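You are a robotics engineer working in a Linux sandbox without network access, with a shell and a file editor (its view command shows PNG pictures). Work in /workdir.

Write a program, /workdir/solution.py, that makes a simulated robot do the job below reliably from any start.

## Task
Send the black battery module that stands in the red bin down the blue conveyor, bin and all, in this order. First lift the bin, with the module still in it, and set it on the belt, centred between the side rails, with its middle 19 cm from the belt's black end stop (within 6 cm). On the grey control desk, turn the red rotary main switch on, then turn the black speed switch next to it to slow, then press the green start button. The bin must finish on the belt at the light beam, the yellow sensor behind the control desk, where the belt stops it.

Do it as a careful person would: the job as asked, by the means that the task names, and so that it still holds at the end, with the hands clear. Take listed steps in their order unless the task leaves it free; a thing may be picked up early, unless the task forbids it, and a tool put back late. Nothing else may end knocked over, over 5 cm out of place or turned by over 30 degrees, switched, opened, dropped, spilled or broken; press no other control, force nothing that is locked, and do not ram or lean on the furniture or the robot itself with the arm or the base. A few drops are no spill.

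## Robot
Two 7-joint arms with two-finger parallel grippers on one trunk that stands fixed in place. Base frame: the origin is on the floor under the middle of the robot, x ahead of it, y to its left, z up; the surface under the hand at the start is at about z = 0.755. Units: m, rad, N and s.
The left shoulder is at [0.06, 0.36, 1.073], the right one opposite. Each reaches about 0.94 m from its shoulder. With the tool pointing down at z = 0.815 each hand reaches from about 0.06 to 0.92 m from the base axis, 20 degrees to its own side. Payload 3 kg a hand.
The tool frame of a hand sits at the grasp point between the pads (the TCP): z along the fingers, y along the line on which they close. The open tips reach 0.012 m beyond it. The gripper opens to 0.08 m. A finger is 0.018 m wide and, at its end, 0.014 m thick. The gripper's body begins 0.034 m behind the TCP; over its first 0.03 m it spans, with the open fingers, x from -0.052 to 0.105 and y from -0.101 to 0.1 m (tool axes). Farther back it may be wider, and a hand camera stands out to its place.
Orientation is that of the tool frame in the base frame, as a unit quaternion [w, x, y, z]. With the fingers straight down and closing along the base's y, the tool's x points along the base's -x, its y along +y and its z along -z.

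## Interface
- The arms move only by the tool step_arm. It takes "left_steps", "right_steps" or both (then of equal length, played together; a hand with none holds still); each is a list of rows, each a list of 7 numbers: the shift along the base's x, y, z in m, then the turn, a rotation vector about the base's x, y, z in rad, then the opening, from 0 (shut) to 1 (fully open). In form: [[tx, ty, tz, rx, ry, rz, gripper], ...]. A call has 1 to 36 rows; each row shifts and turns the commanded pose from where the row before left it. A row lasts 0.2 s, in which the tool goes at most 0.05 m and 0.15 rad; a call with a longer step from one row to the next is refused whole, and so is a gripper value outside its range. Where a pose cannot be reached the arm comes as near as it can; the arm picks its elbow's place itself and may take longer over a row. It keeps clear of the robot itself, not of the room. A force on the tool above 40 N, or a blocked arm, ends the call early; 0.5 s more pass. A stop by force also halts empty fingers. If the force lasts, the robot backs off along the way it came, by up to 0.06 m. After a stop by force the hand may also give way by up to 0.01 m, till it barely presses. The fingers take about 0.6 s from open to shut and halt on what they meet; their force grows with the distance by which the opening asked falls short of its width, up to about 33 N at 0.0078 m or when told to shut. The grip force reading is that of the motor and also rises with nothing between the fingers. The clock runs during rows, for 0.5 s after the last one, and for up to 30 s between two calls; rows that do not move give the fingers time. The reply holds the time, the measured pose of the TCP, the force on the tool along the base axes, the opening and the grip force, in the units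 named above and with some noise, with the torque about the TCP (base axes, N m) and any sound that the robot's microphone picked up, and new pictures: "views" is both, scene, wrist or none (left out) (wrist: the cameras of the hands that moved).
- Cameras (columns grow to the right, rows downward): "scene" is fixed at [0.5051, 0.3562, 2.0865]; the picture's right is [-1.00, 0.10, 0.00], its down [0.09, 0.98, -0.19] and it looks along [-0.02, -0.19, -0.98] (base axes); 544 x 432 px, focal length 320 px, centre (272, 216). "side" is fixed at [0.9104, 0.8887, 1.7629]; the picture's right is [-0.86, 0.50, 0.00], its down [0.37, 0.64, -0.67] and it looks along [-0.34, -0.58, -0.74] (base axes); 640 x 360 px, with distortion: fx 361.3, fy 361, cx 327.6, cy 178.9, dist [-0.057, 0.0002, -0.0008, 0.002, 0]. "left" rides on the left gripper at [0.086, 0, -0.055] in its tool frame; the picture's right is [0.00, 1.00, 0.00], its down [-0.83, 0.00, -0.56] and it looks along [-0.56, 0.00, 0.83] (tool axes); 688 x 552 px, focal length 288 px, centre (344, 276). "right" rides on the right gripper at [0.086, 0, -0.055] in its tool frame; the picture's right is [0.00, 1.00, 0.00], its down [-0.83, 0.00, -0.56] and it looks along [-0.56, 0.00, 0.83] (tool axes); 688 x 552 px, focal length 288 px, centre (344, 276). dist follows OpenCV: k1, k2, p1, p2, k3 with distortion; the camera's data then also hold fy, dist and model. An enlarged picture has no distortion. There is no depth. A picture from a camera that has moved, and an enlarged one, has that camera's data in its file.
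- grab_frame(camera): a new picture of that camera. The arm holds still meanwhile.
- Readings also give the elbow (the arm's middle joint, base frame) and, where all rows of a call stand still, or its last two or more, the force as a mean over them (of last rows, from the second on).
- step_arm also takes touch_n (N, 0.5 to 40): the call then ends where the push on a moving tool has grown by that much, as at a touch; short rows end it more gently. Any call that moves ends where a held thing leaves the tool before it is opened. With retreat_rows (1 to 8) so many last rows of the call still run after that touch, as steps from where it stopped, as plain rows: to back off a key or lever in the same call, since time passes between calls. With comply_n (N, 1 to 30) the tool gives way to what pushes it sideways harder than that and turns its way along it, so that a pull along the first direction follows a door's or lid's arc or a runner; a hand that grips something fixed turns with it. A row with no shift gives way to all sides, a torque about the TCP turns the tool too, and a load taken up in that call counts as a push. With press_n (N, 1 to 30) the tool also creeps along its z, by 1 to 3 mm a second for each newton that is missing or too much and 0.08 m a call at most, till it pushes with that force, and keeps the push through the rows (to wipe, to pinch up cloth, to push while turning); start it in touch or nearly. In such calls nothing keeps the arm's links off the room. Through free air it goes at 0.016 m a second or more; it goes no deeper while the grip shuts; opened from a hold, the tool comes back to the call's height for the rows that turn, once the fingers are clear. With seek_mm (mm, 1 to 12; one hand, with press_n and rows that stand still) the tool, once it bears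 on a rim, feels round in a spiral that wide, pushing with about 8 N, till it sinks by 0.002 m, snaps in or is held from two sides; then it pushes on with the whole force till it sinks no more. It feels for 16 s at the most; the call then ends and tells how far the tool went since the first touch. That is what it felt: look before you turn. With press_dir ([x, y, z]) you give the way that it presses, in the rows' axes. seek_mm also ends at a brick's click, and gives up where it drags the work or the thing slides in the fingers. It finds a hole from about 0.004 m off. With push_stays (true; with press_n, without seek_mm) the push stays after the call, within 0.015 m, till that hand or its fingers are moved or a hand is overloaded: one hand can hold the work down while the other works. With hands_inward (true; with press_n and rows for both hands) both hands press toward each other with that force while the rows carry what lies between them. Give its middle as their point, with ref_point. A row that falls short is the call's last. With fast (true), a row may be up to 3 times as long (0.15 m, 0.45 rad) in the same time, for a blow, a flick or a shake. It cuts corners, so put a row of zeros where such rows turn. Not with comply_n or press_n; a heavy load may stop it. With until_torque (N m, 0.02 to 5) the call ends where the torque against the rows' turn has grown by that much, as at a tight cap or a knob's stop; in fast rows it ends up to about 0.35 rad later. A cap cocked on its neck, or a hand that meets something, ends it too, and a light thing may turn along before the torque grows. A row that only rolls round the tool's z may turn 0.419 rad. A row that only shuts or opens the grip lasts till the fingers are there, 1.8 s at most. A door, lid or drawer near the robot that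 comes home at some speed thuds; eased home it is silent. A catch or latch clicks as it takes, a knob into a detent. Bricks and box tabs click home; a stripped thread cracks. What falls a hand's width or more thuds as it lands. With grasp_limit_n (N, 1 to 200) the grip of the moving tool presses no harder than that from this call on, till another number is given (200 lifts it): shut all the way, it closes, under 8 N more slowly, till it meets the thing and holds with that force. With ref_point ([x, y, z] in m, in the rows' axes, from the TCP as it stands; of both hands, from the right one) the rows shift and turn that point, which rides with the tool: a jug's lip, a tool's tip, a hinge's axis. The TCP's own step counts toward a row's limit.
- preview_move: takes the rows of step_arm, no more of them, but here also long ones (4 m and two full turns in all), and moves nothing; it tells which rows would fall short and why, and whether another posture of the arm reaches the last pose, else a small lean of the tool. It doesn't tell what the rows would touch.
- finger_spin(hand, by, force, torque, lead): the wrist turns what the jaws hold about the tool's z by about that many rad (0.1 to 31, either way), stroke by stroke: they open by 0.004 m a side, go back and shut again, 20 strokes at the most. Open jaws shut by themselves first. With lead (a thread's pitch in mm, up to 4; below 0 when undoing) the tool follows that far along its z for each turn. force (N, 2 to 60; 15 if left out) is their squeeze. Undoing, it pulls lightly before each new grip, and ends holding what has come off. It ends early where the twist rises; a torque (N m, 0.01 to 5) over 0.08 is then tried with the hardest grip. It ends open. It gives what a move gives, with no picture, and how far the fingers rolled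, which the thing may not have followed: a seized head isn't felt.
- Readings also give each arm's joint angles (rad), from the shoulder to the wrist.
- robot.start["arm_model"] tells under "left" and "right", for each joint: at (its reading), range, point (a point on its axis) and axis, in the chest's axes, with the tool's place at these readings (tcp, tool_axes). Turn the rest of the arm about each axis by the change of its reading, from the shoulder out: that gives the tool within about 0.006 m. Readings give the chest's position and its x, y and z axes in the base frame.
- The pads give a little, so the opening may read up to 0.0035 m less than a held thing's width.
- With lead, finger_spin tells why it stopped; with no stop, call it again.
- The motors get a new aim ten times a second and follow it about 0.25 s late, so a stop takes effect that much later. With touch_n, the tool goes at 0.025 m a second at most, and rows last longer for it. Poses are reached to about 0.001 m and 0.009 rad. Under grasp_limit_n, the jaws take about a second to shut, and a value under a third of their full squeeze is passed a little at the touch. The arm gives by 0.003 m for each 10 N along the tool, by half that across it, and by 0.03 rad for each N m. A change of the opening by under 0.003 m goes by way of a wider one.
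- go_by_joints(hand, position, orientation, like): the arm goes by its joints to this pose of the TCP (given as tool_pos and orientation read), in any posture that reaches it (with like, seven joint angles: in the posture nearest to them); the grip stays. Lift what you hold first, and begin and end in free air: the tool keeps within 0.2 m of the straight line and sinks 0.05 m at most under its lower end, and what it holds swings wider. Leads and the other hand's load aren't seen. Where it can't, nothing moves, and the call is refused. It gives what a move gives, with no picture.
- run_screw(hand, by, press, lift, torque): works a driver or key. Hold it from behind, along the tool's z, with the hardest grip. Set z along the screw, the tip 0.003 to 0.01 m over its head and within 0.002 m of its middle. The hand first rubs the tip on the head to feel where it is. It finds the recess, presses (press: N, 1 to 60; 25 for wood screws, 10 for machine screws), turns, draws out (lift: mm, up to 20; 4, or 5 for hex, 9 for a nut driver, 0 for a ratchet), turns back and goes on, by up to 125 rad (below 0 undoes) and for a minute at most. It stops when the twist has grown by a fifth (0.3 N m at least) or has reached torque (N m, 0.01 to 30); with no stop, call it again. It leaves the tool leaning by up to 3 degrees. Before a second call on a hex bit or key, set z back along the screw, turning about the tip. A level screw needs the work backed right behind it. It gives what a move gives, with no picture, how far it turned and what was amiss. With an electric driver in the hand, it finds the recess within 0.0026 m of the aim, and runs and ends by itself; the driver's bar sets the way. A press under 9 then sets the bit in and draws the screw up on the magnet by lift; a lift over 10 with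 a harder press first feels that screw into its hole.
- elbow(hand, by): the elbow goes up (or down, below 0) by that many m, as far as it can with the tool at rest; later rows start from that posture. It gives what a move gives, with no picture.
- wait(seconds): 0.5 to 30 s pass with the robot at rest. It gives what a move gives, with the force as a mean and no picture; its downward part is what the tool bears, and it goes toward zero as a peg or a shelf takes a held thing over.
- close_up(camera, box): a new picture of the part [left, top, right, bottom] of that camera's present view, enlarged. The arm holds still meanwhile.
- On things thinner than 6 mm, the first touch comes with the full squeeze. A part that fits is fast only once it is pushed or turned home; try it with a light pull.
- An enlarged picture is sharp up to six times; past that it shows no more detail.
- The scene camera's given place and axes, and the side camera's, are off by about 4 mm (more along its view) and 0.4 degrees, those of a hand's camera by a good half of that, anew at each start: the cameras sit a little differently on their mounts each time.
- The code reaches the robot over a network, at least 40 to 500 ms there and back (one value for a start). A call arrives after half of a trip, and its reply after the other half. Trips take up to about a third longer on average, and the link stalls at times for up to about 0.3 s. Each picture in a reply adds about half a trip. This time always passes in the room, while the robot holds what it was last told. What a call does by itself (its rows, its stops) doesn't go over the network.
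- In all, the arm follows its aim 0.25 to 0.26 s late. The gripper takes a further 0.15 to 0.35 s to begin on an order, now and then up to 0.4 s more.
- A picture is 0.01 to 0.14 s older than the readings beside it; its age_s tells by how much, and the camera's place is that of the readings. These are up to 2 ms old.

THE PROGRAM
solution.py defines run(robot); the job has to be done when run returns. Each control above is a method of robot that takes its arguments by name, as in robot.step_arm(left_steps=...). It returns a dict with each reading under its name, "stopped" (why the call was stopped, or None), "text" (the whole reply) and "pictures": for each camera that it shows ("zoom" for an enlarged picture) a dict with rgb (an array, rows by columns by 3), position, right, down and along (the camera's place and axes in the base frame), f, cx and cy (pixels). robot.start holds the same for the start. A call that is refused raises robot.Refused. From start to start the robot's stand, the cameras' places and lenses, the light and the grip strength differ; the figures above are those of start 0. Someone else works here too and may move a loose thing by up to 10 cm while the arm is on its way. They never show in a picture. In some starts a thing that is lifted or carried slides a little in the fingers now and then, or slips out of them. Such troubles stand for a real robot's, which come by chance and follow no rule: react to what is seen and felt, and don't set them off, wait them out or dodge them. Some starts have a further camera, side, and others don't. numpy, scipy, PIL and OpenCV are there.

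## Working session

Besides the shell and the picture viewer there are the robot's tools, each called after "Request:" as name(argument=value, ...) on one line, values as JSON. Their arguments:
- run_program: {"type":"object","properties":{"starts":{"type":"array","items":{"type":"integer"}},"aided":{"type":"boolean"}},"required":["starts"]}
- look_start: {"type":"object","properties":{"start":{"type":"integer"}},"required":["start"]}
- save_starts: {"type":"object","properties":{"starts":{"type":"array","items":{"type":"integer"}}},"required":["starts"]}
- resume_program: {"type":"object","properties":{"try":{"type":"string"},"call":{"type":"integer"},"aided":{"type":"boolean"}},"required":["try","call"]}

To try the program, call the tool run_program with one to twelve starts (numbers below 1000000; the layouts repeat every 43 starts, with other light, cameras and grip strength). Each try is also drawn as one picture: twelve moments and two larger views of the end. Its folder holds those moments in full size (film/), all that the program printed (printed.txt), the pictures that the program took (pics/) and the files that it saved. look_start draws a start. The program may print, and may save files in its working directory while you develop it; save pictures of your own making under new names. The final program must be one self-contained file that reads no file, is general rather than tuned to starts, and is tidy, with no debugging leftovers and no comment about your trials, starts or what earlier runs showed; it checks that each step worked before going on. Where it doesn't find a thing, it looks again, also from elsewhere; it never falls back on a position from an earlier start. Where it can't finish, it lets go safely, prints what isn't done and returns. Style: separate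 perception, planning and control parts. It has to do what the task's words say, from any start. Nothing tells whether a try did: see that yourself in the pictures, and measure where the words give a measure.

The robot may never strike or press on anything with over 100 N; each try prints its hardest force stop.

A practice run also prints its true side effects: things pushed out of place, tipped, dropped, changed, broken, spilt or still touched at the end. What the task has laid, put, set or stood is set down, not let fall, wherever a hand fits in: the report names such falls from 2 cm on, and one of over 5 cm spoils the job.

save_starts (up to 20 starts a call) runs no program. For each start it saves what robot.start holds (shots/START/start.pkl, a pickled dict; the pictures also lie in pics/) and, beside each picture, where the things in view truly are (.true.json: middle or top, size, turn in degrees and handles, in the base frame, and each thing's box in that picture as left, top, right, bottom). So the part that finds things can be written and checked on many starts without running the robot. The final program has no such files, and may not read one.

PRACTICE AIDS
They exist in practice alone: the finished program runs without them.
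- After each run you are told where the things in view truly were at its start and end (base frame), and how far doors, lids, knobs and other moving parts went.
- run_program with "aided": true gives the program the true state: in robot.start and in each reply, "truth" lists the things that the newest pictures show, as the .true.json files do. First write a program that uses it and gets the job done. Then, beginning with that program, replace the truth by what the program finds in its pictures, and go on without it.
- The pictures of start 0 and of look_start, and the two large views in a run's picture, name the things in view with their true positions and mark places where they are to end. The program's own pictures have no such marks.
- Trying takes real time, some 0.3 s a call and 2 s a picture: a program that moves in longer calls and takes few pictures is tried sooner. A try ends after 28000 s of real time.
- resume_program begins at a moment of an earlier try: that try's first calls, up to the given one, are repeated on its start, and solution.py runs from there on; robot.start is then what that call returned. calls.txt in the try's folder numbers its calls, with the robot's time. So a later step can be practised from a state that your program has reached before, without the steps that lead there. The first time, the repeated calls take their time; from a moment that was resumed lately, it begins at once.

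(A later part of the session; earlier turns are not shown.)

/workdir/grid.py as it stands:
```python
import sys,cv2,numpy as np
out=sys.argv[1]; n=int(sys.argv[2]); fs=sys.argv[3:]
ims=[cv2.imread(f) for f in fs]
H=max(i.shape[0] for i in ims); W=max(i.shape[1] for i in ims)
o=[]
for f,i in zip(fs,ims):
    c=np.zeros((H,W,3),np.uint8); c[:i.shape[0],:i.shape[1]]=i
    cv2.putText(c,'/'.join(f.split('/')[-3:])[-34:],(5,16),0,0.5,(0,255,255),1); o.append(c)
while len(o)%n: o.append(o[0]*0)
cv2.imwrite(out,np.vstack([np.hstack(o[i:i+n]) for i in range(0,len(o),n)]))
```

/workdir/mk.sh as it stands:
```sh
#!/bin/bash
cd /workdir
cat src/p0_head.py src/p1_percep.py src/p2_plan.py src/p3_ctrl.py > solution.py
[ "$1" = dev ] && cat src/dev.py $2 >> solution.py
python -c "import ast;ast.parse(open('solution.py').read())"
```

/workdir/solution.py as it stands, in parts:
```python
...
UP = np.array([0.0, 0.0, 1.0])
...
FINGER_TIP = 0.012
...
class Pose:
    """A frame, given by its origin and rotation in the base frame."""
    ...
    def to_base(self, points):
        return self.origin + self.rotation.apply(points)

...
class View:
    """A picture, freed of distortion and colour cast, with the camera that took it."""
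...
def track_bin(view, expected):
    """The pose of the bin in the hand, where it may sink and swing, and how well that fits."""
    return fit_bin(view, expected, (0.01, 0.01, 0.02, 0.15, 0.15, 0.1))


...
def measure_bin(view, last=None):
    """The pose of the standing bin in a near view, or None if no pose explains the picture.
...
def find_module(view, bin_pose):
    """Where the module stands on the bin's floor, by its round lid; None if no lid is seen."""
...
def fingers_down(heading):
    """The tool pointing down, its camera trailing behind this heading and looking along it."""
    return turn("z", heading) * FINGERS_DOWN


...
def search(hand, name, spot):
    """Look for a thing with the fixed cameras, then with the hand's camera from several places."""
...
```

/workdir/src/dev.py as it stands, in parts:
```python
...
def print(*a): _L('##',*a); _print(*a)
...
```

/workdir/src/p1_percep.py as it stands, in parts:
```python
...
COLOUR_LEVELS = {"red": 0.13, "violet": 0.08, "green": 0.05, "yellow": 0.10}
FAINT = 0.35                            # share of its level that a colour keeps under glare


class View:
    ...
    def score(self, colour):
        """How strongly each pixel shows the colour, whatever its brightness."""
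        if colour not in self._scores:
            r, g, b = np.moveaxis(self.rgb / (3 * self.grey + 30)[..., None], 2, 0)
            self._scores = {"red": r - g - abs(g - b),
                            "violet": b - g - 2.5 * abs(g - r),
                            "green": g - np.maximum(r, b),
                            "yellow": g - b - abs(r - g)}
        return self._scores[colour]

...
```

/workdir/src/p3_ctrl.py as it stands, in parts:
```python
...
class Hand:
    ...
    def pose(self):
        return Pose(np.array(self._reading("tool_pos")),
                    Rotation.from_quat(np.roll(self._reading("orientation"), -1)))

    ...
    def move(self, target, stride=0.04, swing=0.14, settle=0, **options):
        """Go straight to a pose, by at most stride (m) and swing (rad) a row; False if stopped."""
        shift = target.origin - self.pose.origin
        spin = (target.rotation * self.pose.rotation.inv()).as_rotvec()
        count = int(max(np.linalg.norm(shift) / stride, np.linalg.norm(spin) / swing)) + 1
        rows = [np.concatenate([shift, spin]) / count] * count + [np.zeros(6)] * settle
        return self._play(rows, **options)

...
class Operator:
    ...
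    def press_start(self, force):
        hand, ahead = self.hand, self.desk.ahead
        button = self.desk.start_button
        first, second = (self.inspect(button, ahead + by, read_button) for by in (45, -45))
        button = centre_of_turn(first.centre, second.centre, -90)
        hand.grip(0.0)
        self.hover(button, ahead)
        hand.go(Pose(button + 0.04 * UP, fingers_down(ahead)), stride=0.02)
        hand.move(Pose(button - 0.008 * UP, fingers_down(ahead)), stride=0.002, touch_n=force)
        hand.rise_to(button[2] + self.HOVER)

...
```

```bash
cd /workdir && grep -n "watch_hold" runs/021_start125/log.txt | cut -c1-190 | tail -n 9; cat > ov.py <<'E'
import sys,json,numpy as np,cv2
from PIL import Image
import solution as S
def load(p):
    d=json.load(open(p[:-4]+'.json')); d['rgb']=np.array(Image.open(p).convert('RGB')); return d
print(json.load(open('runs/021_start125/pics/057_left.json')).keys())
E
python ov.py; ls runs/021_start125/pics | grep -E "^05[0-9]"; python grid.py /tmp/g.png 2 runs/021_start125/pics/022_left.png runs/021_start125/pics/049_left.png runs/021_start125/pics/054_left.png runs/021_start125/pics/057_left.png
```

```text
69:   = watch_hold c [0.815, 0.6009, 0.8689] rot [0.0, -0.1, -0.4] foot 0.809 grip-in-bin [-0.0854, 0.0226, 0.0948] TRUE c [0.814, 0.603, 0.873] yaw 0.0 tilt 1 foot 0.81 mod [0.813, 0.673, 0
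73:   = watch_hold c [0.8164, 0.5715, 0.8694] rot [0.1, -0.4, 0.2] foot 0.809 grip-in-bin [-0.0849, 0.0244, 0.0948] TRUE c [0.816, 0.574, 0.873] yaw 0.0 tilt 1 foot 0.811 mod [0.815, 0.645, 
77:   = watch_hold c [0.8188, 0.5437, 0.8672] rot [-0.3, 0.3, 0.2] foot 0.806 grip-in-bin [-0.0851, 0.0229, 0.0951] TRUE c [0.818, 0.546, 0.871] yaw 0.0 tilt 0 foot 0.81 mod [0.817, 0.616, 0
81:   = watch_hold c [0.8273, 0.4942, 0.8665] rot [-0.1, 0.0, -0.2] foot 0.806 grip-in-bin [-0.0857, 0.0233, 0.095] TRUE c [0.826, 0.496, 0.871] yaw 0.0 tilt 1 foot 0.808 mod [0.826, 0.567, 
85:   = watch_hold c [0.8347, 0.4542, 0.8651] rot [0.1, 0.2, 0.2] foot 0.804 grip-in-bin [-0.0858, 0.0222, 0.0948] TRUE c [0.834, 0.456, 0.869] yaw 0.0 tilt 1 foot 0.806 mod [0.832, 0.527, 0
89:   = watch_hold c [0.8337, 0.405, 0.863] rot [0.2, 0.1, 0.3] foot 0.802 grip-in-bin [-0.086, 0.0243, 0.0951] TRUE c [0.833, 0.407, 0.867] yaw 0.0 tilt 1 foot 0.804 mod [0.831, 0.478, 0.89
93:   = watch_hold c [0.8319, 0.3543, 0.8642] rot [-0.2, 0.1, -0.1] foot 0.804 grip-in-bin [-0.0857, 0.0245, 0.0943] TRUE c [0.831, 0.357, 0.867] yaw 0.0 tilt 1 foot 0.805 mod [0.83, 0.427, 
97:   = watch_hold c [0.835, 0.3106, 0.8644] rot [0.5, -0.2, 0.2] foot 0.803 grip-in-bin [-0.0854, 0.0251, 0.0937] TRUE c [0.834, 0.313, 0.867] yaw 0.0 tilt 1 foot 0.803 mod [0.833, 0.384, 0
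101:   = watch_hold c [0.8327, 0.2644, 0.8602] rot [-1.4, -0.6, -1.1] foot 0.796 grip-in-bin [-0.0851, 0.0194, 0.0966] TRUE c [0.832, 0.264, 0.865] yaw 0.0 tilt 1 foot 0.803 mod [0.832, 0.33
dict_keys(['position', 'right', 'down', 'along', 'f', 'cx', 'cy', 'age_s'])
051_left.json
051_left.png
054_left.json
054_left.png
057_left.json
057_left.png
059_left.json
059_left.png
```

View /tmp/g.png

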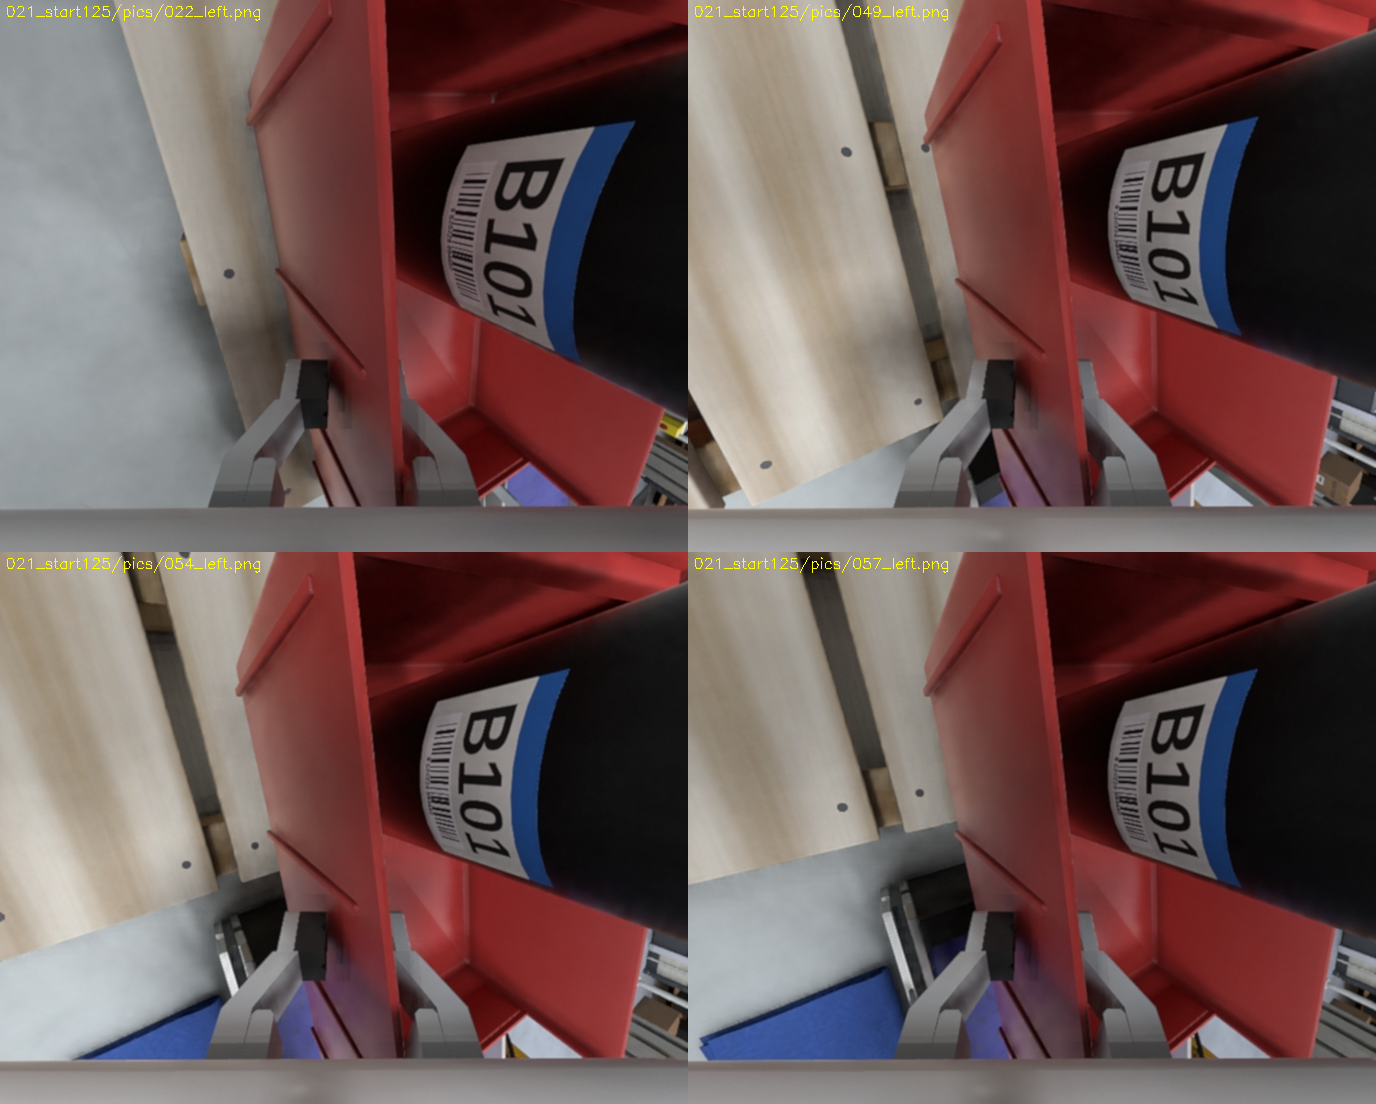

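```bash
cd /workdir && ls runs/021_start125/pics | grep png | sed -n 26,40p; grep -c "" runs/021_start125/calls.txt; sed -n 48,62p runs/021_start125/calls.txt
```

```text
057_left.png
059_left.png
062_left.png
064_left.png
067_left.png
069_left.png
070_left.png
083_left.png
086_scene.png
088_right.png
090_right.png
091_scene.png
093_right.png
096_right.png
108_right.png
118
48 70.8 s grab_frame
49 73.7 s step_arm
50 73.9 s grab_frame
51 76.8 s step_arm
52 77.0 s grab_frame
53 79.9 s step_arm
54 80.2 s grab_frame
55 83.1 s step_arm
56 83.3 s grab_frame
57 83.7 s grab_frame
58 85.1 s wait
59 87.2 s step_arm
60 88.5 s wait
61 90.0 s step_arm
62 91.6 s step_arm
```

```bash
cd /workdir && python grid.py /tmp/g.png 2 runs/021_start125/pics/062_left.png runs/021_start125/pics/064_left.png runs/021_start125/pics/067_left.png runs/021_start125/pics/070_left.png
```

```text
(no output)
```

View /tmp/g.png

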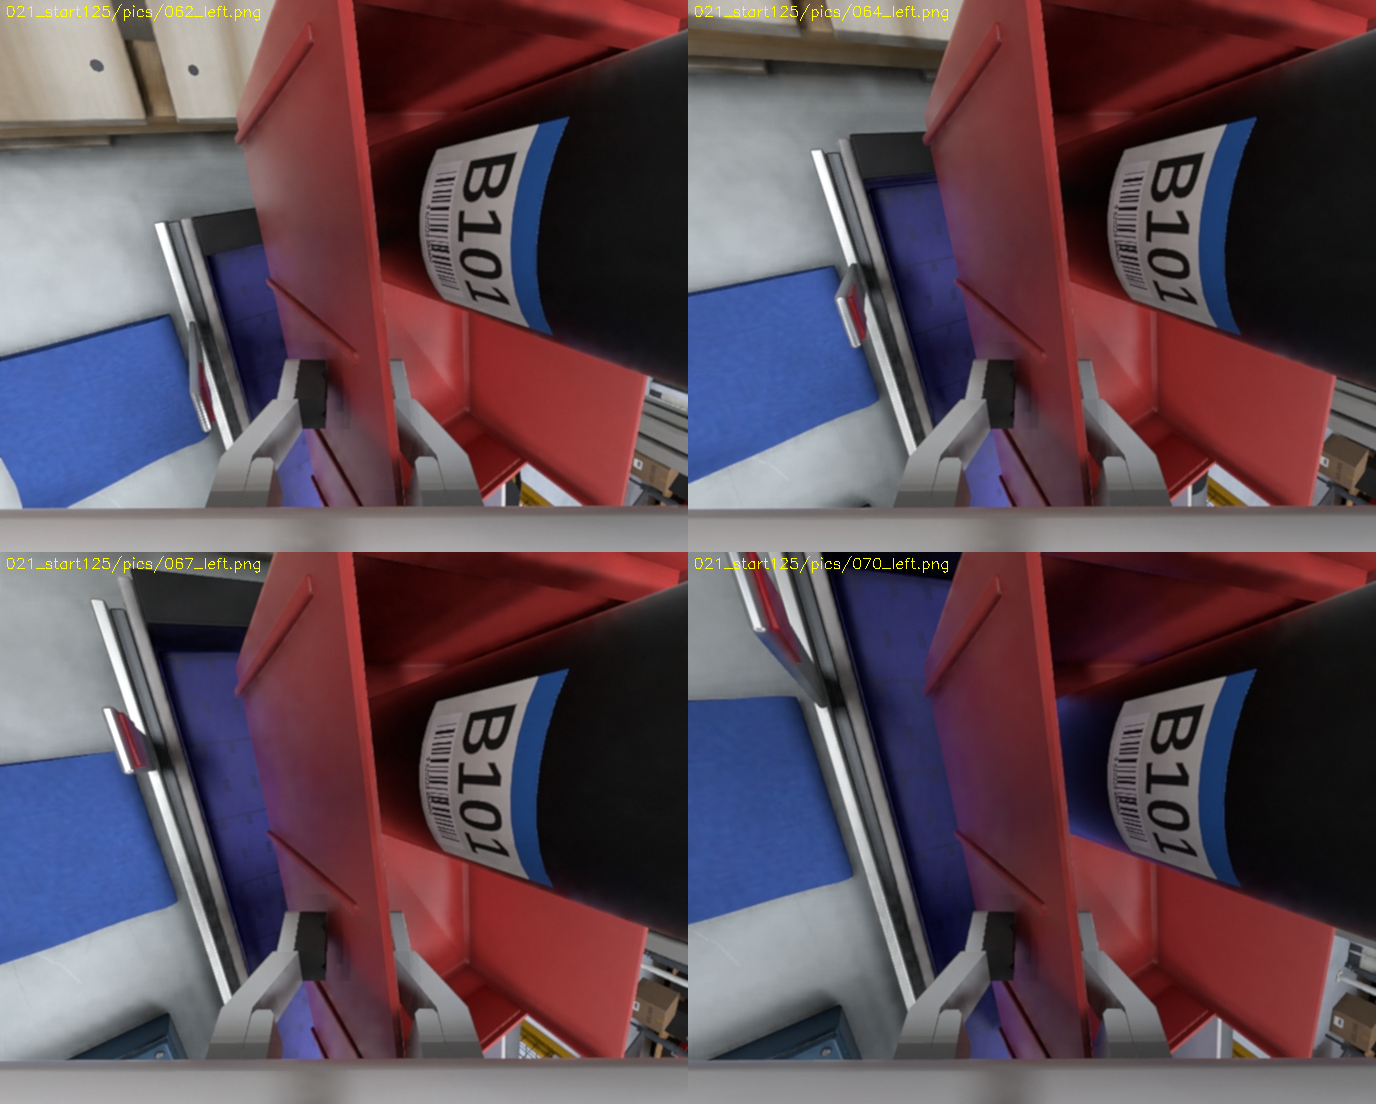

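```bash
cd /workdir && cat > redtest.py <<'E'
import sys,json,re,glob,numpy as np
from PIL import Image
from multiprocessing import Pool
import cv2; cv2.setNumThreads(1)
import solution as S
from scipy.spatial.transform import Rotation as R
def load(p):
    d=json.load(open(p[:-4]+'.json')); d['rgb']=np.array(Image.open(p).convert('RGB')); return d
def setw(w):
    def score(self,colour):
        if colour not in self._scores:
            r,g,b=np.moveaxis(self.rgb/(3*self.grey+30)[...,None],2,0)
            self._scores={"red":r-g-np.maximum(g-b,w*(b-g)),"violet":b-g-2.5*abs(g-r),"green":g-np.maximum(r,b),"yellow":g-b-abs(r-g)}
        return self._scores[colour]
    S.View.score=score
def cases(d):
    pics=[p for p in sorted(glob.glob(d+'/pics/*_left.png')) if '/000_' not in p]
    i=-1; out=[]
    for l in open(d+'/log.txt'):
        if ' pic left' in l: i+=1
        m=re.search(r'= (watch_hold|measure_bin) c (\[.*?\]) rot (\[.*?\]).*TRUE c (\[.*?\]) yaw (\S+) tilt (\S+)',l)
        if ' pic right' in l: break
        if m and i<len(pics): out.append((m[1],pics[i],eval(m[2]),eval(m[3]),eval(m[4]),float(m[6])))
    return out
W=(1,0.5,0.3,0.15)
def one(c):
    kind,p,cc,rot,tc,tt=c
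    rot=R.from_rotvec(np.radians(rot)); pose=S.Pose(np.array(cc)-rot.apply([0,0,.06]),rot)
    pic=load(p); res=[]
    for w in W:
        setw(w); v=S.View(pic,494)
        if kind=='watch_hold':
            q,a=S.track_bin(v,pose); mod=0
        else:
            q=S.measure_bin(v,pose); a=0
            mod=q is not None and S.find_module(v,q) is not None
        res.append([a,*((q.to_base([0,0,.06])-tc)*1000),q.tilt-tt,mod] if q else [np.nan]*6)
    return res
if __name__=='__main__':
    cs=[c for d in sorted(glob.glob('runs/01[789]*')+glob.glob('runs/021*')) for c in cases(d)]
    with Pool() as P: r=np.array(P.map(one,cs),float)
    np.set_printoptions(precision=2,suppress=True,linewidth=160)
    for kind in('watch_hold','measure_bin'):
        k=np.array([c[0]==kind for c in cs]); print(kind,k.sum())
        for j,w in enumerate(W):
            x=r[k,j]; print(w,'nan',np.isnan(x[:,0]).sum(),'agree',np.nanpercentile(x[:,0],[0,1,5,50]),'mean',np.nanmean(x[:,1:5],0),'sd',np.nanstd(x[:,1:5],0),'max',np.nanmax(abs(x[:,1:5]),0),'mod',np.nansum(x[:,5]))
    for c,x in zip(cs,r):
        if c[0]=='watch_hold' and x[0,0]<0.5: print(c[1],x[:,0])
E
nproc; time python redtest.py
```

```text
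2
watch_hold 480
1 nan 0 agree [0.39 0.46 0.56 0.71] mean [-0.26 -0.12  0.32 -0.11] sd [1.98 2.83 3.6  0.71] max [ 6.74 12.83 27.92  5.84] mod 0.0
0.5 nan 0 agree [0.42 0.55 0.61 0.73] mean [-0.26 -0.07  0.32 -0.14] sd [1.94 2.76 3.49 0.68] max [ 6.81 12.84 27.87  5.86] mod 0.0
0.3 nan 0 agree [0.42 0.57 0.64 0.74] mean [-0.28 -0.02  0.3  -0.12] sd [1.92 2.8  3.47 0.68] max [ 7.34 13.73 27.87  5.52] mod 0.0
0.15 nan 0 agree [0.41 0.58 0.65 0.74] mean [-0.3   0.04  0.29 -0.1 ] sd [1.91 2.8  3.45 0.7 ] max [ 7.   12.83 27.83  5.54] mod 0.0
measure_bin 138
1 nan 0 agree [0. 0. 0. 0.] mean [-0.35 -0.83  3.74  0.09] sd [2.02 2.87 4.42 0.56] max [ 5.06  7.25 15.9   4.  ] mod 136.0
0.5 nan 0 agree [0. 0. 0. 0.] mean [-0.38 -0.91  3.99  0.06] sd [1.99 2.87 4.55 0.51] max [ 4.8   7.21 16.63  4.  ] mod 136.0
0.3 nan 0 agree [0. 0. 0. 0.] mean [-0.41 -0.95  4.14  0.05] sd [1.98 2.88 4.6  0.48] max [ 4.6   7.14 16.88  4.  ] mod 136.0
0.15 nan 0 agree [0. 0. 0. 0.] mean [-0.45 -0.98  4.25  0.04] sd [1.98 2.85 4.63 0.45] max [ 4.38  7.12 17.29  4.  ] mod 136.0
runs/018_start21/pics/073_left.png [0.49 0.57 0.57 0.59]
runs/018_start21/pics/090_left.png [0.44 0.75 0.75 0.74]
runs/018_start21/pics/092_left.png [0.49 0.74 0.75 0.74]
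runs/018_start22/pics/047_left.png [0.46 0.47 0.47 0.47]
runs/018_start23/pics/061_left.png [0.5  0.48 0.48 0.46]
runs/018_start24/pics/063_left.png [0.42 0.42 0.42 0.41]
runs/018_start24/pics/093_left.png [0.49 0.75 0.74 0.72]
runs/018_start28/pics/060_left.png [0.41 0.47 0.46 0.47]
runs/021_start125/pics/064_left.png [0.45 0.61 0.64 0.66]
runs/021_start125/pics/067_left.png [0.39 0.6  0.62 0.62]
real	1m36.364s
user	3m3.801s
sys	0m4.666s
```

```bash
cd /workdir && python - <<'E'
p='src/p1_percep.py'
s=open(p).read()
a='''{"red": r - g - abs(g - b),'''
b='''{"red": r - g - np.maximum(g - b, MIRRORED_BLUE * (b - g)),'''
assert a in s; s=s.replace(a,b)
a='''FAINT = 0.35                            # share of its level that a colour keeps under glare
'''
b=a+'''MIRRORED_BLUE = 0.3                     # a blue tint counts little against red: gloss mirrors the belt
'''
assert a in s; s=s.replace(a,b)
open(p,'w').write(s)
p='src/p3_ctrl.py'
s=open(p).read()
a='''        hand.move(Pose(button - 0.008 * UP, fingers_down(ahead)), stride=0.002, touch_n=force)
'''
b='''        for height, stride in ((FINGER_TIP + 0.01, 0.002), (-0.008, 0.0007)):
            target = Pose(button + height * UP, fingers_down(ahead))
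            if not hand.move(target, stride=stride, touch_n=force):
                break
'''
assert a in s; s=s.replace(a,b)
open(p,'w').write(s)
E
./mk.sh; awk 'length>104{print FILENAME": "FNR": "length}' solution.py
grep -h "touch_n': 8}" runs/01[79]*/log.txt | cut -c1-120; grep -h -B4 "touch_n': 8}" runs/01[79]*/log.txt | grep centre_of
cat > t4.py <<'E'
import json,glob,pickle,numpy as np,solution as S
errs={};miss=[]
for d in sorted(glob.glob('shots/*')):
    st=pickle.load(open(d+'/start.pkl','rb'))
    T={}
    for f in glob.glob(d+'/pics/*.true.json'):
        t=json.load(open(f)); t=t.get('things',t) if isinstance(t,dict) else t
        T.update({x['name']:x for x in t})
    for cam in('scene','side'):
        if cam not in st['pictures']: miss.append((d,cam,'nocam')); continue
        v=S.View(st['pictures'][cam])
        for n,f,g,key in(('bin',S.spot_bin,lambda r:r.origin,'reject bin'),('belt',S.spot_belt,lambda r:r.pose.to_base([0,-.19,0]),'conveyor loading spot'),('desk',S.spot_desk,lambda r:r.speed_switch,'belt speed switch')):
            r=f(v)
            if r is None: errs.setdefault((cam,n,'none'),[]).append(0); continue
            if key in T:
                c=T[key].get('centre') or T[key].get('top')
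                errs.setdefault((cam,n),[]).append(np.linalg.norm((g(r)-c)[:2]))
for k,v in sorted(errs.items()): print(k,len(v),'max %.3f'%max(v))
print(miss)
E
python t4.py
```

```text
109 step r t 188.3 p [0.5065, -0.2109, 0.7792] F [0.6, -0.9, 3.2] M [0.04, -0.01, -0.05] gap 0.0 0.1 {'touch_n': 8} stop
112 step r t 167.1 p [0.5043, -0.1623, 0.7791] F [-0.6, -1.0, 2.9] M [0.01, 0.02, -0.04] gap 0.0003 0.0 {'touch_n': 8} s
111 step r t 169.6 p [0.5062, -0.2104, 0.7792] F [-0.3, -0.1, 3.2] M [-0.06, 0.03, -0.01] gap 0.0 12.7 {'touch_n': 8} st
111 step r t 177.2 p [0.5052, -0.2609, 0.779] F [1.0, 0.2, 3.8] M [0.0, -0.01, 0.0] gap 0.0 0.0 {'touch_n': 8} stopped i
109 step r t 197.9 p [0.5048, -0.1612, 0.7793] F [-0.9, -0.9, 2.1] M [-0.01, 0.01, 0.0] gap 0.0 0.0 {'touch_n': 8} stopp
133 step r t 199.3 p [0.5049, -0.1615, 0.7793] F [-0.5, -1.8, 2.7] M [0.01, 0.0, 0.01] gap 0.0 5.3 {'touch_n': 8} stoppe
140 step r t 231.5 p [0.506, -0.1604, 0.7792] F [-0.4, -0.3, 3.3] M [0.0, -0.03, 0.0] gap 0.0 7.7 {'touch_n': 8} stopped
   = centre_of_turn [ 0.505  -0.2101  0.7627]
   = centre_of_turn [ 0.505  -0.1617  0.7591]
   = centre_of_turn [ 0.5046 -0.2103  0.7602]
   = centre_of_turn [ 0.505  -0.26    0.7644]
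   = centre_of_turn [ 0.5051 -0.1602  0.7662]
   = centre_of_turn [ 0.5048 -0.1603  0.7617]
   = centre_of_turn [ 0.5049 -0.1599  0.7665]
('scene', 'belt') 60 max 0.023
('scene', 'bin') 60 max 0.031
('scene', 'desk') 60 max 0.031
('side', 'belt') 57 max 0.049
('side', 'belt', 'none') 3 max 0.000
('side', 'bin') 56 max 0.035
('side', 'bin', 'none') 4 max 0.000
('side', 'desk') 36 max 0.027
('side', 'desk', 'none') 24 max 0.000
[]
```

```bash
cd /workdir && python - <<'E'
p='src/p3_ctrl.py'
s=open(p).read()
a='''        for height, stride in ((FINGER_TIP + 0.01, 0.002), (-0.008, 0.0007)):
            target = Pose(button + height * UP, fingers_down(ahead))
            if not hand.move(target, stride=stride, touch_n=force):
                break
'''
b='''        hand.move(Pose(button - 0.008 * UP, fingers_down(ahead)), stride=0.0008, touch_n=force)
'''
assert a in s; s=s.replace(a,b)
open(p,'w').write(s)
E
./mk.sh; diff solution_clean_v2.py solution.py; cp solution.py solution_clean_v3.py
```

```text
90a91
> MIRRORED_BLUE = 0.3                     # a blue tint counts little against red: gloss mirrors the belt
124c125
<             self._scores = {"red": r - g - abs(g - b),
---
>             self._scores = {"red": r - g - np.maximum(g - b, MIRRORED_BLUE * (b - g)),
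1103c1104
<         hand.move(Pose(button - 0.008 * UP, fingers_down(ahead)), stride=0.002, touch_n=force)
---
>         hand.move(Pose(button - 0.008 * UP, fingers_down(ahead)), stride=0.0008, touch_n=force)
```

Request:
run_program(starts=[207,318,429,533,646,771], aided=false)

```text
start 207: the program ran to its end; ended at 216 s after 115 calls; force stops 0; side effects: none; picture: runs/023_start207/film.png
truly, at the start (base frame, m): reject bin middle [0.58, 0.7, 0.831], turned 0.0 degrees; conveyor loading spot top [0.835, 0.28, 0.76], turned -90.0 degrees; bench main switch middle [0.505, -0.44, 0.769], turned to -45.0 degrees (shut -45.0, open 45.0); belt speed switch middle [0.505, -0.37, 0.769], turned to 45.0 degrees (shut -45.0, open 45.0); belt start button middle [0.505, -0.16, 0.765], slid to -0.0 (shut 0.0, open 0.004); conveyor light beam top [0.835, -0.32, 0.76], turned -90.0 degrees; bench emergency stop middle [0.6, -0.42, 0.789], slid to 0.0 (shut 0.0, open 0.008); belt direction switch middle [0.505, -0.295, 0.769], turned to 45.0 degrees (shut -45.0, open 45.0); battery module middle [0.58, 0.77, 0.855], turned -90.0 degrees; belt stop button middle [0.505, -0.22, 0.765], slid to -0.0 (shut 0.0, open 0.004); small wooden pallet middle [0.65, 0.75, 0.738], turned -90.0 degrees
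truly, at the end (base frame, m): reject bin middle [0.833, -0.258, 0.82], turned 0.0 degrees; conveyor loading spot top [0.835, 0.28, 0.76], turned -90.0 degrees; bench main switch middle [0.505, -0.44, 0.769], turned to 45.0 degrees (shut -45.0, open 45.0); belt speed switch middle [0.505, -0.37, 0.769], turned to -44.8 degrees (shut -45.0, open 45.0); belt start button middle [0.505, -0.16, 0.765], slid to -0.0 (shut 0.0, open 0.004); conveyor light beam top [0.835, -0.32, 0.76], turned -90.0 degrees; bench emergency stop middle [0.6, -0.42, 0.789], slid to 0.0 (shut 0.0, open 0.008); belt direction switch middle [0.505, -0.295, 0.769], turned to 45.0 degrees (shut -45.0, open 45.0); belt stop button middle [0.505, -0.22, 0.765], slid to -0.0 (shut 0.0, open 0.004); rag middle [0.62, 0.36, 0.708], its own corners [[0.557, 0.424, 0.706], [0.556, 0.418, 0.708], [0.56, 0.418, 0.709], [0.563, 0.422, 0.711]], 27% lying open; battery module middle [0.832, -0.188, 0.844], turned -90.0 degrees
truly, parts that move: bench main switch turns from -45 (shut) to 45 (open) degrees: -45 at the start, -45 to 45 on the way, 45 at the end; belt speed switch turns from -45 (shut) to 45 (open) degrees: 45 at the start, -44.9 to 45 on the way, -44.8 at the end; belt start button slides from 0 (shut) to 4 (open) mm: -0 at the start, -0 to 3.1 on the way, -0 at the end; bench emergency stop slides from 0 (shut) to 8 (open) mm: 0 at the start, 0 to 0 on the way, 0 at the end; belt direction switch turns from -45 (shut) to 45 (open) degrees: 45 at the start, 45 to 45 on the way, 45 at the end; belt stop button slides from 0 (shut) to 4 (open) mm: -0 at the start, -0 to -0 on the way, -0 at the end; test button slides from 0 (shut) to 4 (open) mm: -0 at the start, -0 to -0 on the way, -0 at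 the end; sprung contact pin slides from 0 (shut) to 3 (open) mm: -0 at the start, -0 to -0 on the way, -0 at the end
Done: the bin stands on the belt at the light beam.

start 318: the program ran to its end; ended at 193 s after 132 calls; force stops 0; side effects: none; picture: runs/023_start318/film.png
truly, at the start (base frame, m): reject bin middle [0.58, 0.65, 0.831], turned 0.0 degrees; conveyor loading spot top [0.835, 0.23, 0.76], turned -90.0 degrees; bench main switch middle [0.505, -0.49, 0.769], turned to -45.0 degrees (shut -45.0, open 45.0); belt speed switch middle [0.505, -0.42, 0.769], turned to 45.0 degrees (shut -45.0, open 45.0); belt start button middle [0.505, -0.21, 0.765], slid to -0.0 (shut 0.0, open 0.004); conveyor light beam top [0.835, -0.37, 0.76], turned -90.0 degrees; battery module middle [0.58, 0.72, 0.855], turned -90.0 degrees; belt direction switch middle [0.505, -0.345, 0.769], turned to 45.0 degrees (shut -45.0, open 45.0); bench emergency stop middle [0.6, -0.47, 0.789], slid to 0.0 (shut 0.0, open 0.008); belt stop button middle [0.505, -0.27, 0.765], slid to -0.0 (shut 0.0, open 0.004)
truly, at the end (base frame, m): reject bin middle [0.836, -0.305, 0.82], turned 1.0 degrees; conveyor loading spot top [0.835, 0.23, 0.76], turned -90.0 degrees; bench main switch middle [0.505, -0.49, 0.769], turned to 44.8 degrees (shut -45.0, open 45.0); belt speed switch middle [0.505, -0.42, 0.769], turned to -45.0 degrees (shut -45.0, open 45.0); belt start button middle [0.505, -0.21, 0.765], slid to -0.0 (shut 0.0, open 0.004); conveyor light beam top [0.835, -0.37, 0.76], turned -90.0 degrees; test button middle [0.525, -0.05, 0.75], slid to -0.0 (shut 0.0, open 0.004); sprung contact pin middle [0.56, 0.062, 0.739], slid to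 -0.0 (shut 0.0, open 0.003); sprung contact pin middle [0.56, 0.085, 0.739], slid to -0.0 (shut 0.0, open 0.003); rag middle [0.62, 0.31, 0.708], its own corners [[0.557, 0.374, 0.706], [0.556, 0.368, 0.708], [0.56, 0.368, 0.709], [0.563, 0.372, 0.711]], 27% lying open
truly, parts that move: bench main switch turns from -45 (shut) to 45 (open) degrees: -45 at the start, -45 to 44.8 on the way, 44.8 at the end; belt speed switch turns from -45 (shut) to 45 (open) degrees: 45 at the start, -45 to 45 on the way, -45 at the end; belt start button slides from 0 (shut) to 4 (open) mm: -0 at the start, -0 to 3 on the way, -0 at the end; belt direction switch turns from -45 (shut) to 45 (open) degrees: 45 at the start, 45 to 45 on the way, 45 at the end; bench emergency stop slides from 0 (shut) to 8 (open) mm: 0 at the start, 0 to 0 on the way, 0 at the end; belt stop button slides from 0 (shut) to 4 (open) mm: -0 at the start, -0 to -0 on the way, -0 at the end; test button slides from 0 (shut) to 4 (open) mm: -0 at the start, -0 to -0 on the way, -0 at the end; sprung contact pin slides from 0 (shut) to 3 (open) mm: -0 at the start, -0 to -0 on the way, -0 at the end
Stopped: the yellow sensor wasn't found. Not done: send the bin to the light beam.

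start 429: the program ran to its end; ended at 178 s after 115 calls; force stops 0; side effects: none; picture: runs/023_start429/film.png
truly, at the start (base frame, m): reject bin middle [0.58, 0.65, 0.831], turned 0.0 degrees; conveyor loading spot top [0.835, 0.23, 0.76], turned -90.0 degrees; bench main switch middle [0.505, -0.49, 0.769], turned to -45.0 degrees (shut -45.0, open 45.0); belt speed switch middle [0.505, -0.42, 0.769], turned to 45.0 degrees (shut -45.0, open 45.0); belt start button middle [0.505, -0.21, 0.765], slid to -0.0 (shut 0.0, open 0.004); conveyor light beam top [0.835, -0.37, 0.76], turned -90.0 degrees; belt direction switch middle [0.505, -0.345, 0.769], turned to 45.0 degrees (shut -45.0, open 45.0); bench emergency stop middle [0.6, -0.47, 0.789], slid to 0.0 (shut 0.0, open 0.008); belt stop button middle [0.505, -0.27, 0.765], slid to -0.0 (shut 0.0, open 0.004); test button middle [0.525, -0.05, 0.75], slid to -0.0 (shut 0.0, open 0.004)
truly, at the end (base frame, m): reject bin middle [0.832, -0.306, 0.82], turned 0.0 degrees; conveyor loading spot top [0.835, 0.23, 0.76], turned -90.0 degrees; bench main switch middle [0.505, -0.49, 0.769], turned to 44.5 degrees (shut -45.0, open 45.0); belt speed switch middle [0.505, -0.42, 0.769], turned to -45.0 degrees (shut -45.0, open 45.0); belt start button middle [0.505, -0.21, 0.765], slid to -0.0 (shut 0.0, open 0.004); conveyor light beam top [0.835, -0.37, 0.76], turned -90.0 degrees; bench emergency stop middle [0.6, -0.47, 0.789], slid to 0.0 (shut 0.0, open 0.008); belt direction switch middle [0.505, -0.345, 0.769], turned to 45.0 degrees (shut -45.0, open 45.0); belt stop button middle [0.505, -0.27, 0.765], slid to -0.0 (shut 0.0, open 0.004); rag middle [0.62, 0.31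, 0.708], its own corners [[0.557, 0.374, 0.706], [0.556, 0.368, 0.708], [0.56, 0.368, 0.709], [0.563, 0.372, 0.711]], 27% lying open; battery module middle [0.83, -0.236, 0.844], turned -90.0 degrees
truly, parts that move: bench main switch turns from -45 (shut) to 45 (open) degrees: -45 at the start, -45 to 44.6 on the way, 44.5 at the end; belt speed switch turns from -45 (shut) to 45 (open) degrees: 45 at the start, -45 to 45 on the way, -45 at the end; belt start button slides from 0 (shut) to 4 (open) mm: -0 at the start, -0 to 2.9 on the way, -0 at the end; belt direction switch turns from -45 (shut) to 45 (open) degrees: 45 at the start, 45 to 45 on the way, 45 at the end; bench emergency stop slides from 0 (shut) to 8 (open) mm: 0 at the start, 0 to 0 on the way, 0 at the end; belt stop button slides from 0 (shut) to 4 (open) mm: -0 at the start, -0 to -0 on the way, -0 at the end; test button slides from 0 (shut) to 4 (open) mm: -0 at the start, -0 to -0 on the way, -0 at the end; sprung contact pin slides from 0 (shut) to 3 (open) mm: -0 at the start, -0 to -0 on the way, -0 at the end
Done: the bin stands on the belt at the light beam.

start 533: the program ran to its end; ended at 185 s after 116 calls; force stops 0; side effects: none; picture: runs/023_start533/film.png
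truly, at the start (base frame, m): reject bin middle [0.58, 0.65, 0.831], turned 0.0 degrees; conveyor loading spot top [0.835, 0.23, 0.76], turned -90.0 degrees; bench main switch middle [0.505, -0.49, 0.769], turned to -45.0 degrees (shut -45.0, open 45.0); belt speed switch middle [0.505, -0.42, 0.769], turned to 45.0 degrees (shut -45.0, open 45.0); belt start button middle [0.505, -0.21, 0.765], slid to -0.0 (shut 0.0, open 0.004); conveyor light beam top [0.835, -0.37, 0.76], turned -90.0 degrees; belt direction switch middle [0.505, -0.345, 0.769], turned to 45.0 degrees (shut -45.0, open 45.0); bench emergency stop middle [0.6, -0.47, 0.789], slid to 0.0 (shut 0.0, open 0.008); belt stop button middle [0.505, -0.27, 0.765], slid to -0.0 (shut 0.0, open 0.004); test button middle [0.525, -0.05, 0.75], slid to -0.0 (shut 0.0, open 0.004)
truly, at the end (base frame, m): reject bin middle [0.832, -0.306, 0.82], turned 1.0 degrees; conveyor loading spot top [0.835, 0.23, 0.76], turned -90.0 degrees; bench main switch middle [0.505, -0.49, 0.769], turned to 44.8 degrees (shut -45.0, open 45.0); belt speed switch middle [0.505, -0.42, 0.769], turned to -44.9 degrees (shut -45.0, open 45.0); belt start button middle [0.505, -0.21, 0.765], slid to -0.0 (shut 0.0, open 0.004); conveyor light beam top [0.835, -0.37, 0.76], turned -90.0 degrees; bench emergency stop middle [0.6, -0.47, 0.789], slid to 0.0 (shut 0.0, open 0.008); belt direction switch middle [0.505, -0.345, 0.769], turned to 45.0 degrees (shut -45.0, open 45.0); belt stop button middle [0.505, -0.27, 0.765], slid to -0.0 (shut 0.0, open 0.004); rag middle [0.62, 0.31, 0.708], its own corners [[0.557, 0.374, 0.706], [0.556, 0.368, 0.708], [0.56, 0.368, 0.709], [0.563, 0.372, 0.711]], 27% lying open
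truly, parts that move: bench main switch turns from -45 (shut) to 45 (open) degrees: -45 at the start, -45 to 44.8 on the way, 44.8 at the end; belt speed switch turns from -45 (shut) to 45 (open) degrees: 45 at the start, -45 to 45 on the way, -44.9 at the end; belt start button slides from 0 (shut) to 4 (open) mm: -0 at the start, -0 to 4 on the way, -0 at the end; belt direction switch turns from -45 (shut) to 45 (open) degrees: 45 at the start, 45 to 45 on the way, 45 at the end; bench emergency stop slides from 0 (shut) to 8 (open) mm: 0 at the start, 0 to 0 on the way, 0 at the end; belt stop button slides from 0 (shut) to 4 (open) mm: -0 at the start, -0 to -0 on the way, -0 at the end; test button slides from 0 (shut) to 4 (open) mm: -0 at the start, -0 to -0 on the way, -0 at the end; charger switch turns from -45 (shut) to 45 (open) degrees: -45 at the start, -45 to -45 on the way, -45 at the end
Done: the bin stands on the belt at the light beam.

start 646: the program ran to its end; ended at 201 s after 116 calls; force stops 0; side effects: none; picture: runs/023_start646/film.png
truly, at the start (base frame, m): reject bin middle [0.58, 0.7, 0.831], turned 0.0 degrees; conveyor loading spot top [0.835, 0.28, 0.76], turned -90.0 degrees; bench main switch middle [0.505, -0.44, 0.769], turned to -45.0 degrees (shut -45.0, open 45.0); belt speed switch middle [0.505, -0.37, 0.769], turned to 45.0 degrees (shut -45.0, open 45.0); belt start button middle [0.505, -0.16, 0.765], slid to -0.0 (shut 0.0, open 0.004); conveyor light beam top [0.835, -0.32, 0.76], turned -90.0 degrees; belt direction switch middle [0.505, -0.295, 0.769], turned to 45.0 degrees (shut -45.0, open 45.0); bench emergency stop middle [0.6, -0.42, 0.789], slid to 0.0 (shut 0.0, open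 0.008); belt stop button middle [0.505, -0.22, 0.765], slid to -0.0 (shut 0.0, open 0.004); test button middle [0.525, 0.0, 0.75], slid to -0.0 (shut 0.0, open 0.004)
truly, at the end (base frame, m): reject bin middle [0.832, -0.257, 0.82], turned 1.0 degrees; conveyor loading spot top [0.835, 0.28, 0.76], turned -90.0 degrees; bench main switch middle [0.505, -0.44, 0.769], turned to 44.9 degrees (shut -45.0, open 45.0); belt speed switch middle [0.505, -0.37, 0.769], turned to -45.0 degrees (shut -45.0, open 45.0); belt start button middle [0.505, -0.16, 0.765], slid to -0.0 (shut 0.0, open 0.004); conveyor light beam top [0.835, -0.32, 0.76], turned -90.0 degrees; bench emergency stop middle [0.6, -0.42, 0.789], slid to 0.0 (shut 0.0, open 0.008); belt direction switch middle [0.505, -0.295, 0.769], turned to 45.0 degrees (shut -45.0, open 45.0); belt stop button middle [0.505, -0.22, 0.765], slid to -0.0 (shut 0.0, open 0.004); rag middle [0.62, 0.36, 0.708], its own corners [[0.557, 0.424, 0.706], [0.556, 0.418, 0.708], [0.56, 0.418, 0.709], [0.563, 0.422, 0.711]], 27% lying open; battery module middle [0.831, -0.188, 0.844], turned -89.0 degrees
truly, parts that move: bench main switch turns from -45 (shut) to 45 (open) degrees: -45 at the start, -45 to 44.9 on the way, 44.9 at the end; belt speed switch turns from -45 (shut) to 45 (open) degrees: 45 at the start, -45 to 45 on the way, -45 at the end; belt start button slides from 0 (shut) to 4 (open) mm: -0 at the start, -0 to 3.4 on the way, -0 at the end; belt direction switch turns from -45 (shut) to 45 (open) degrees: 45 at the start, 45 to 45 on the way, 45 at the end; bench emergency stop slides from 0 (shut) to 8 (open) mm: 0 at the start, 0 to 0 on the way, 0 at the end; belt stop button slides from 0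 (shut) to 4 (open) mm: -0 at the start, -0 to -0 on the way, -0 at the end; test button slides from 0 (shut) to 4 (open) mm: -0 at the start, -0 to -0 on the way, -0 at the end; sprung contact pin slides from 0 (shut) to 3 (open) mm: -0 at the start, -0 to -0 on the way, -0 at the end
Done: the bin stands on the belt at the light beam.

start 771: the program ran to its end; ended at 177 s after 118 calls; force stops 0; side effects: none; picture: runs/023_start771/film.png
truly, at the start (base frame, m): reject bin middle [0.58, 0.65, 0.831], turned 0.0 degrees; conveyor loading spot top [0.835, 0.23, 0.76], turned -90.0 degrees; bench main switch middle [0.505, -0.49, 0.769], turned to -45.0 degrees (shut -45.0, open 45.0); belt speed switch middle [0.505, -0.42, 0.769], turned to 45.0 degrees (shut -45.0, open 45.0); belt start button middle [0.505, -0.21, 0.765], slid to -0.0 (shut 0.0, open 0.004); conveyor light beam top [0.835, -0.37, 0.76], turned -90.0 degrees; belt direction switch middle [0.505, -0.345, 0.769], turned to 45.0 degrees (shut -45.0, open 45.0); bench emergency stop middle [0.6, -0.47, 0.789], slid to 0.0 (shut 0.0, open 0.008); battery module middle [0.58, 0.72, 0.855], turned -90.0 degrees; belt stop button middle [0.505, -0.27, 0.765], slid to -0.0 (shut 0.0, open 0.004); small wooden pallet middle [0.65, 0.7, 0.738], turned -90.0 degrees; rag middle [0.62, 0.31, 0.708], its own corners [[0.557, 0.374, 0.706], [0.556, 0.368, 0.708], [0.56, 0.368, 0.709], [0.563, 0.372, 0.711]], 27% lying open
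truly, at the end (base frame, m): reject bin middle [0.837, -0.307, 0.82], turned 1.0 degrees; conveyor loading spot top [0.835, 0.23, 0.76], turned -90.0 degrees; bench main switch middle [0.505, -0.49, 0.769], turned to 44.8 degrees (shut -45.0, open 45.0); belt speed switch middle [0.505, -0.42, 0.769], turned to -44.3 degrees (shut -45.0, open 45.0); conveyor light beam top [0.835, -0.37, 0.76], turned -90.0 degrees; bench emergency stop middle [0.6, -0.47, 0.789], slid to 0.0 (shut 0.0, open 0.008); belt direction switch middle [0.505, -0.345, 0.769], turned to 45.0 degrees (shut -45.0, open 45.0); belt stop button middle [0.505, -0.27, 0.765], slid to -0.0 (shut 0.0, open 0.004); rag middle [0.62, 0.31, 0.708], its own corners [[0.557, 0.374, 0.706], [0.556, 0.368, 0.708], [0.56, 0.368, 0.709], [0.563, 0.372, 0.711]], 27% lying open; battery module middle [0.836, -0.237, 0.844], turned -89.0 degrees
truly, parts that move: bench main switch turns from -45 (shut) to 45 (open) degrees: -45 at the start, -45 to 44.8 on the way, 44.8 at the end; belt speed switch turns from -45 (shut) to 45 (open) degrees: 45 at the start, -44.4 to 45 on the way, -44.3 at the end; belt start button slides from 0 (shut) to 4 (open) mm: -0 at the start, -0 to 3 on the way, -0 at the end; belt direction switch turns from -45 (shut) to 45 (open) degrees: 45 at the start, 45 to 45 on the way, 45 at the end; bench emergency stop slides from 0 (shut) to 8 (open) mm: 0 at the start, 0 to 0 on the way, 0 at the end; belt stop button slides from 0 (shut) to 4 (open) mm: -0 at the start, -0 to -0 on the way, -0 at the end; charger switch turns from -45 (shut) to 45 (open) degrees: -45 at the start, -45 to -45 on the way, -45 at the end; test button slides from 0 (shut) to 4 (open) mm: -0 at the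 start, -0 to -0 on the way, -0 at the end
Done: the bin stands on the belt at the light beam.
```

```bash
cd /workdir && ls runs/023_start318/pics | grep png | tail -n 16 | tr '\n' ' '; python grid.py /tmp/g.png 3 $(ls runs/023_start318/pics/*.png | tail -n 13 | head -n 6)
```

```text
118_right.png 121_right.png 132_right.png 134_right.png 135_scene.png 136_side.png 138_right.png 139_scene.png 141_right.png 142_scene.png 144_right.png 145_scene.png 147_right.png 148_scene.png 150_right.png 151_scene.png 
```

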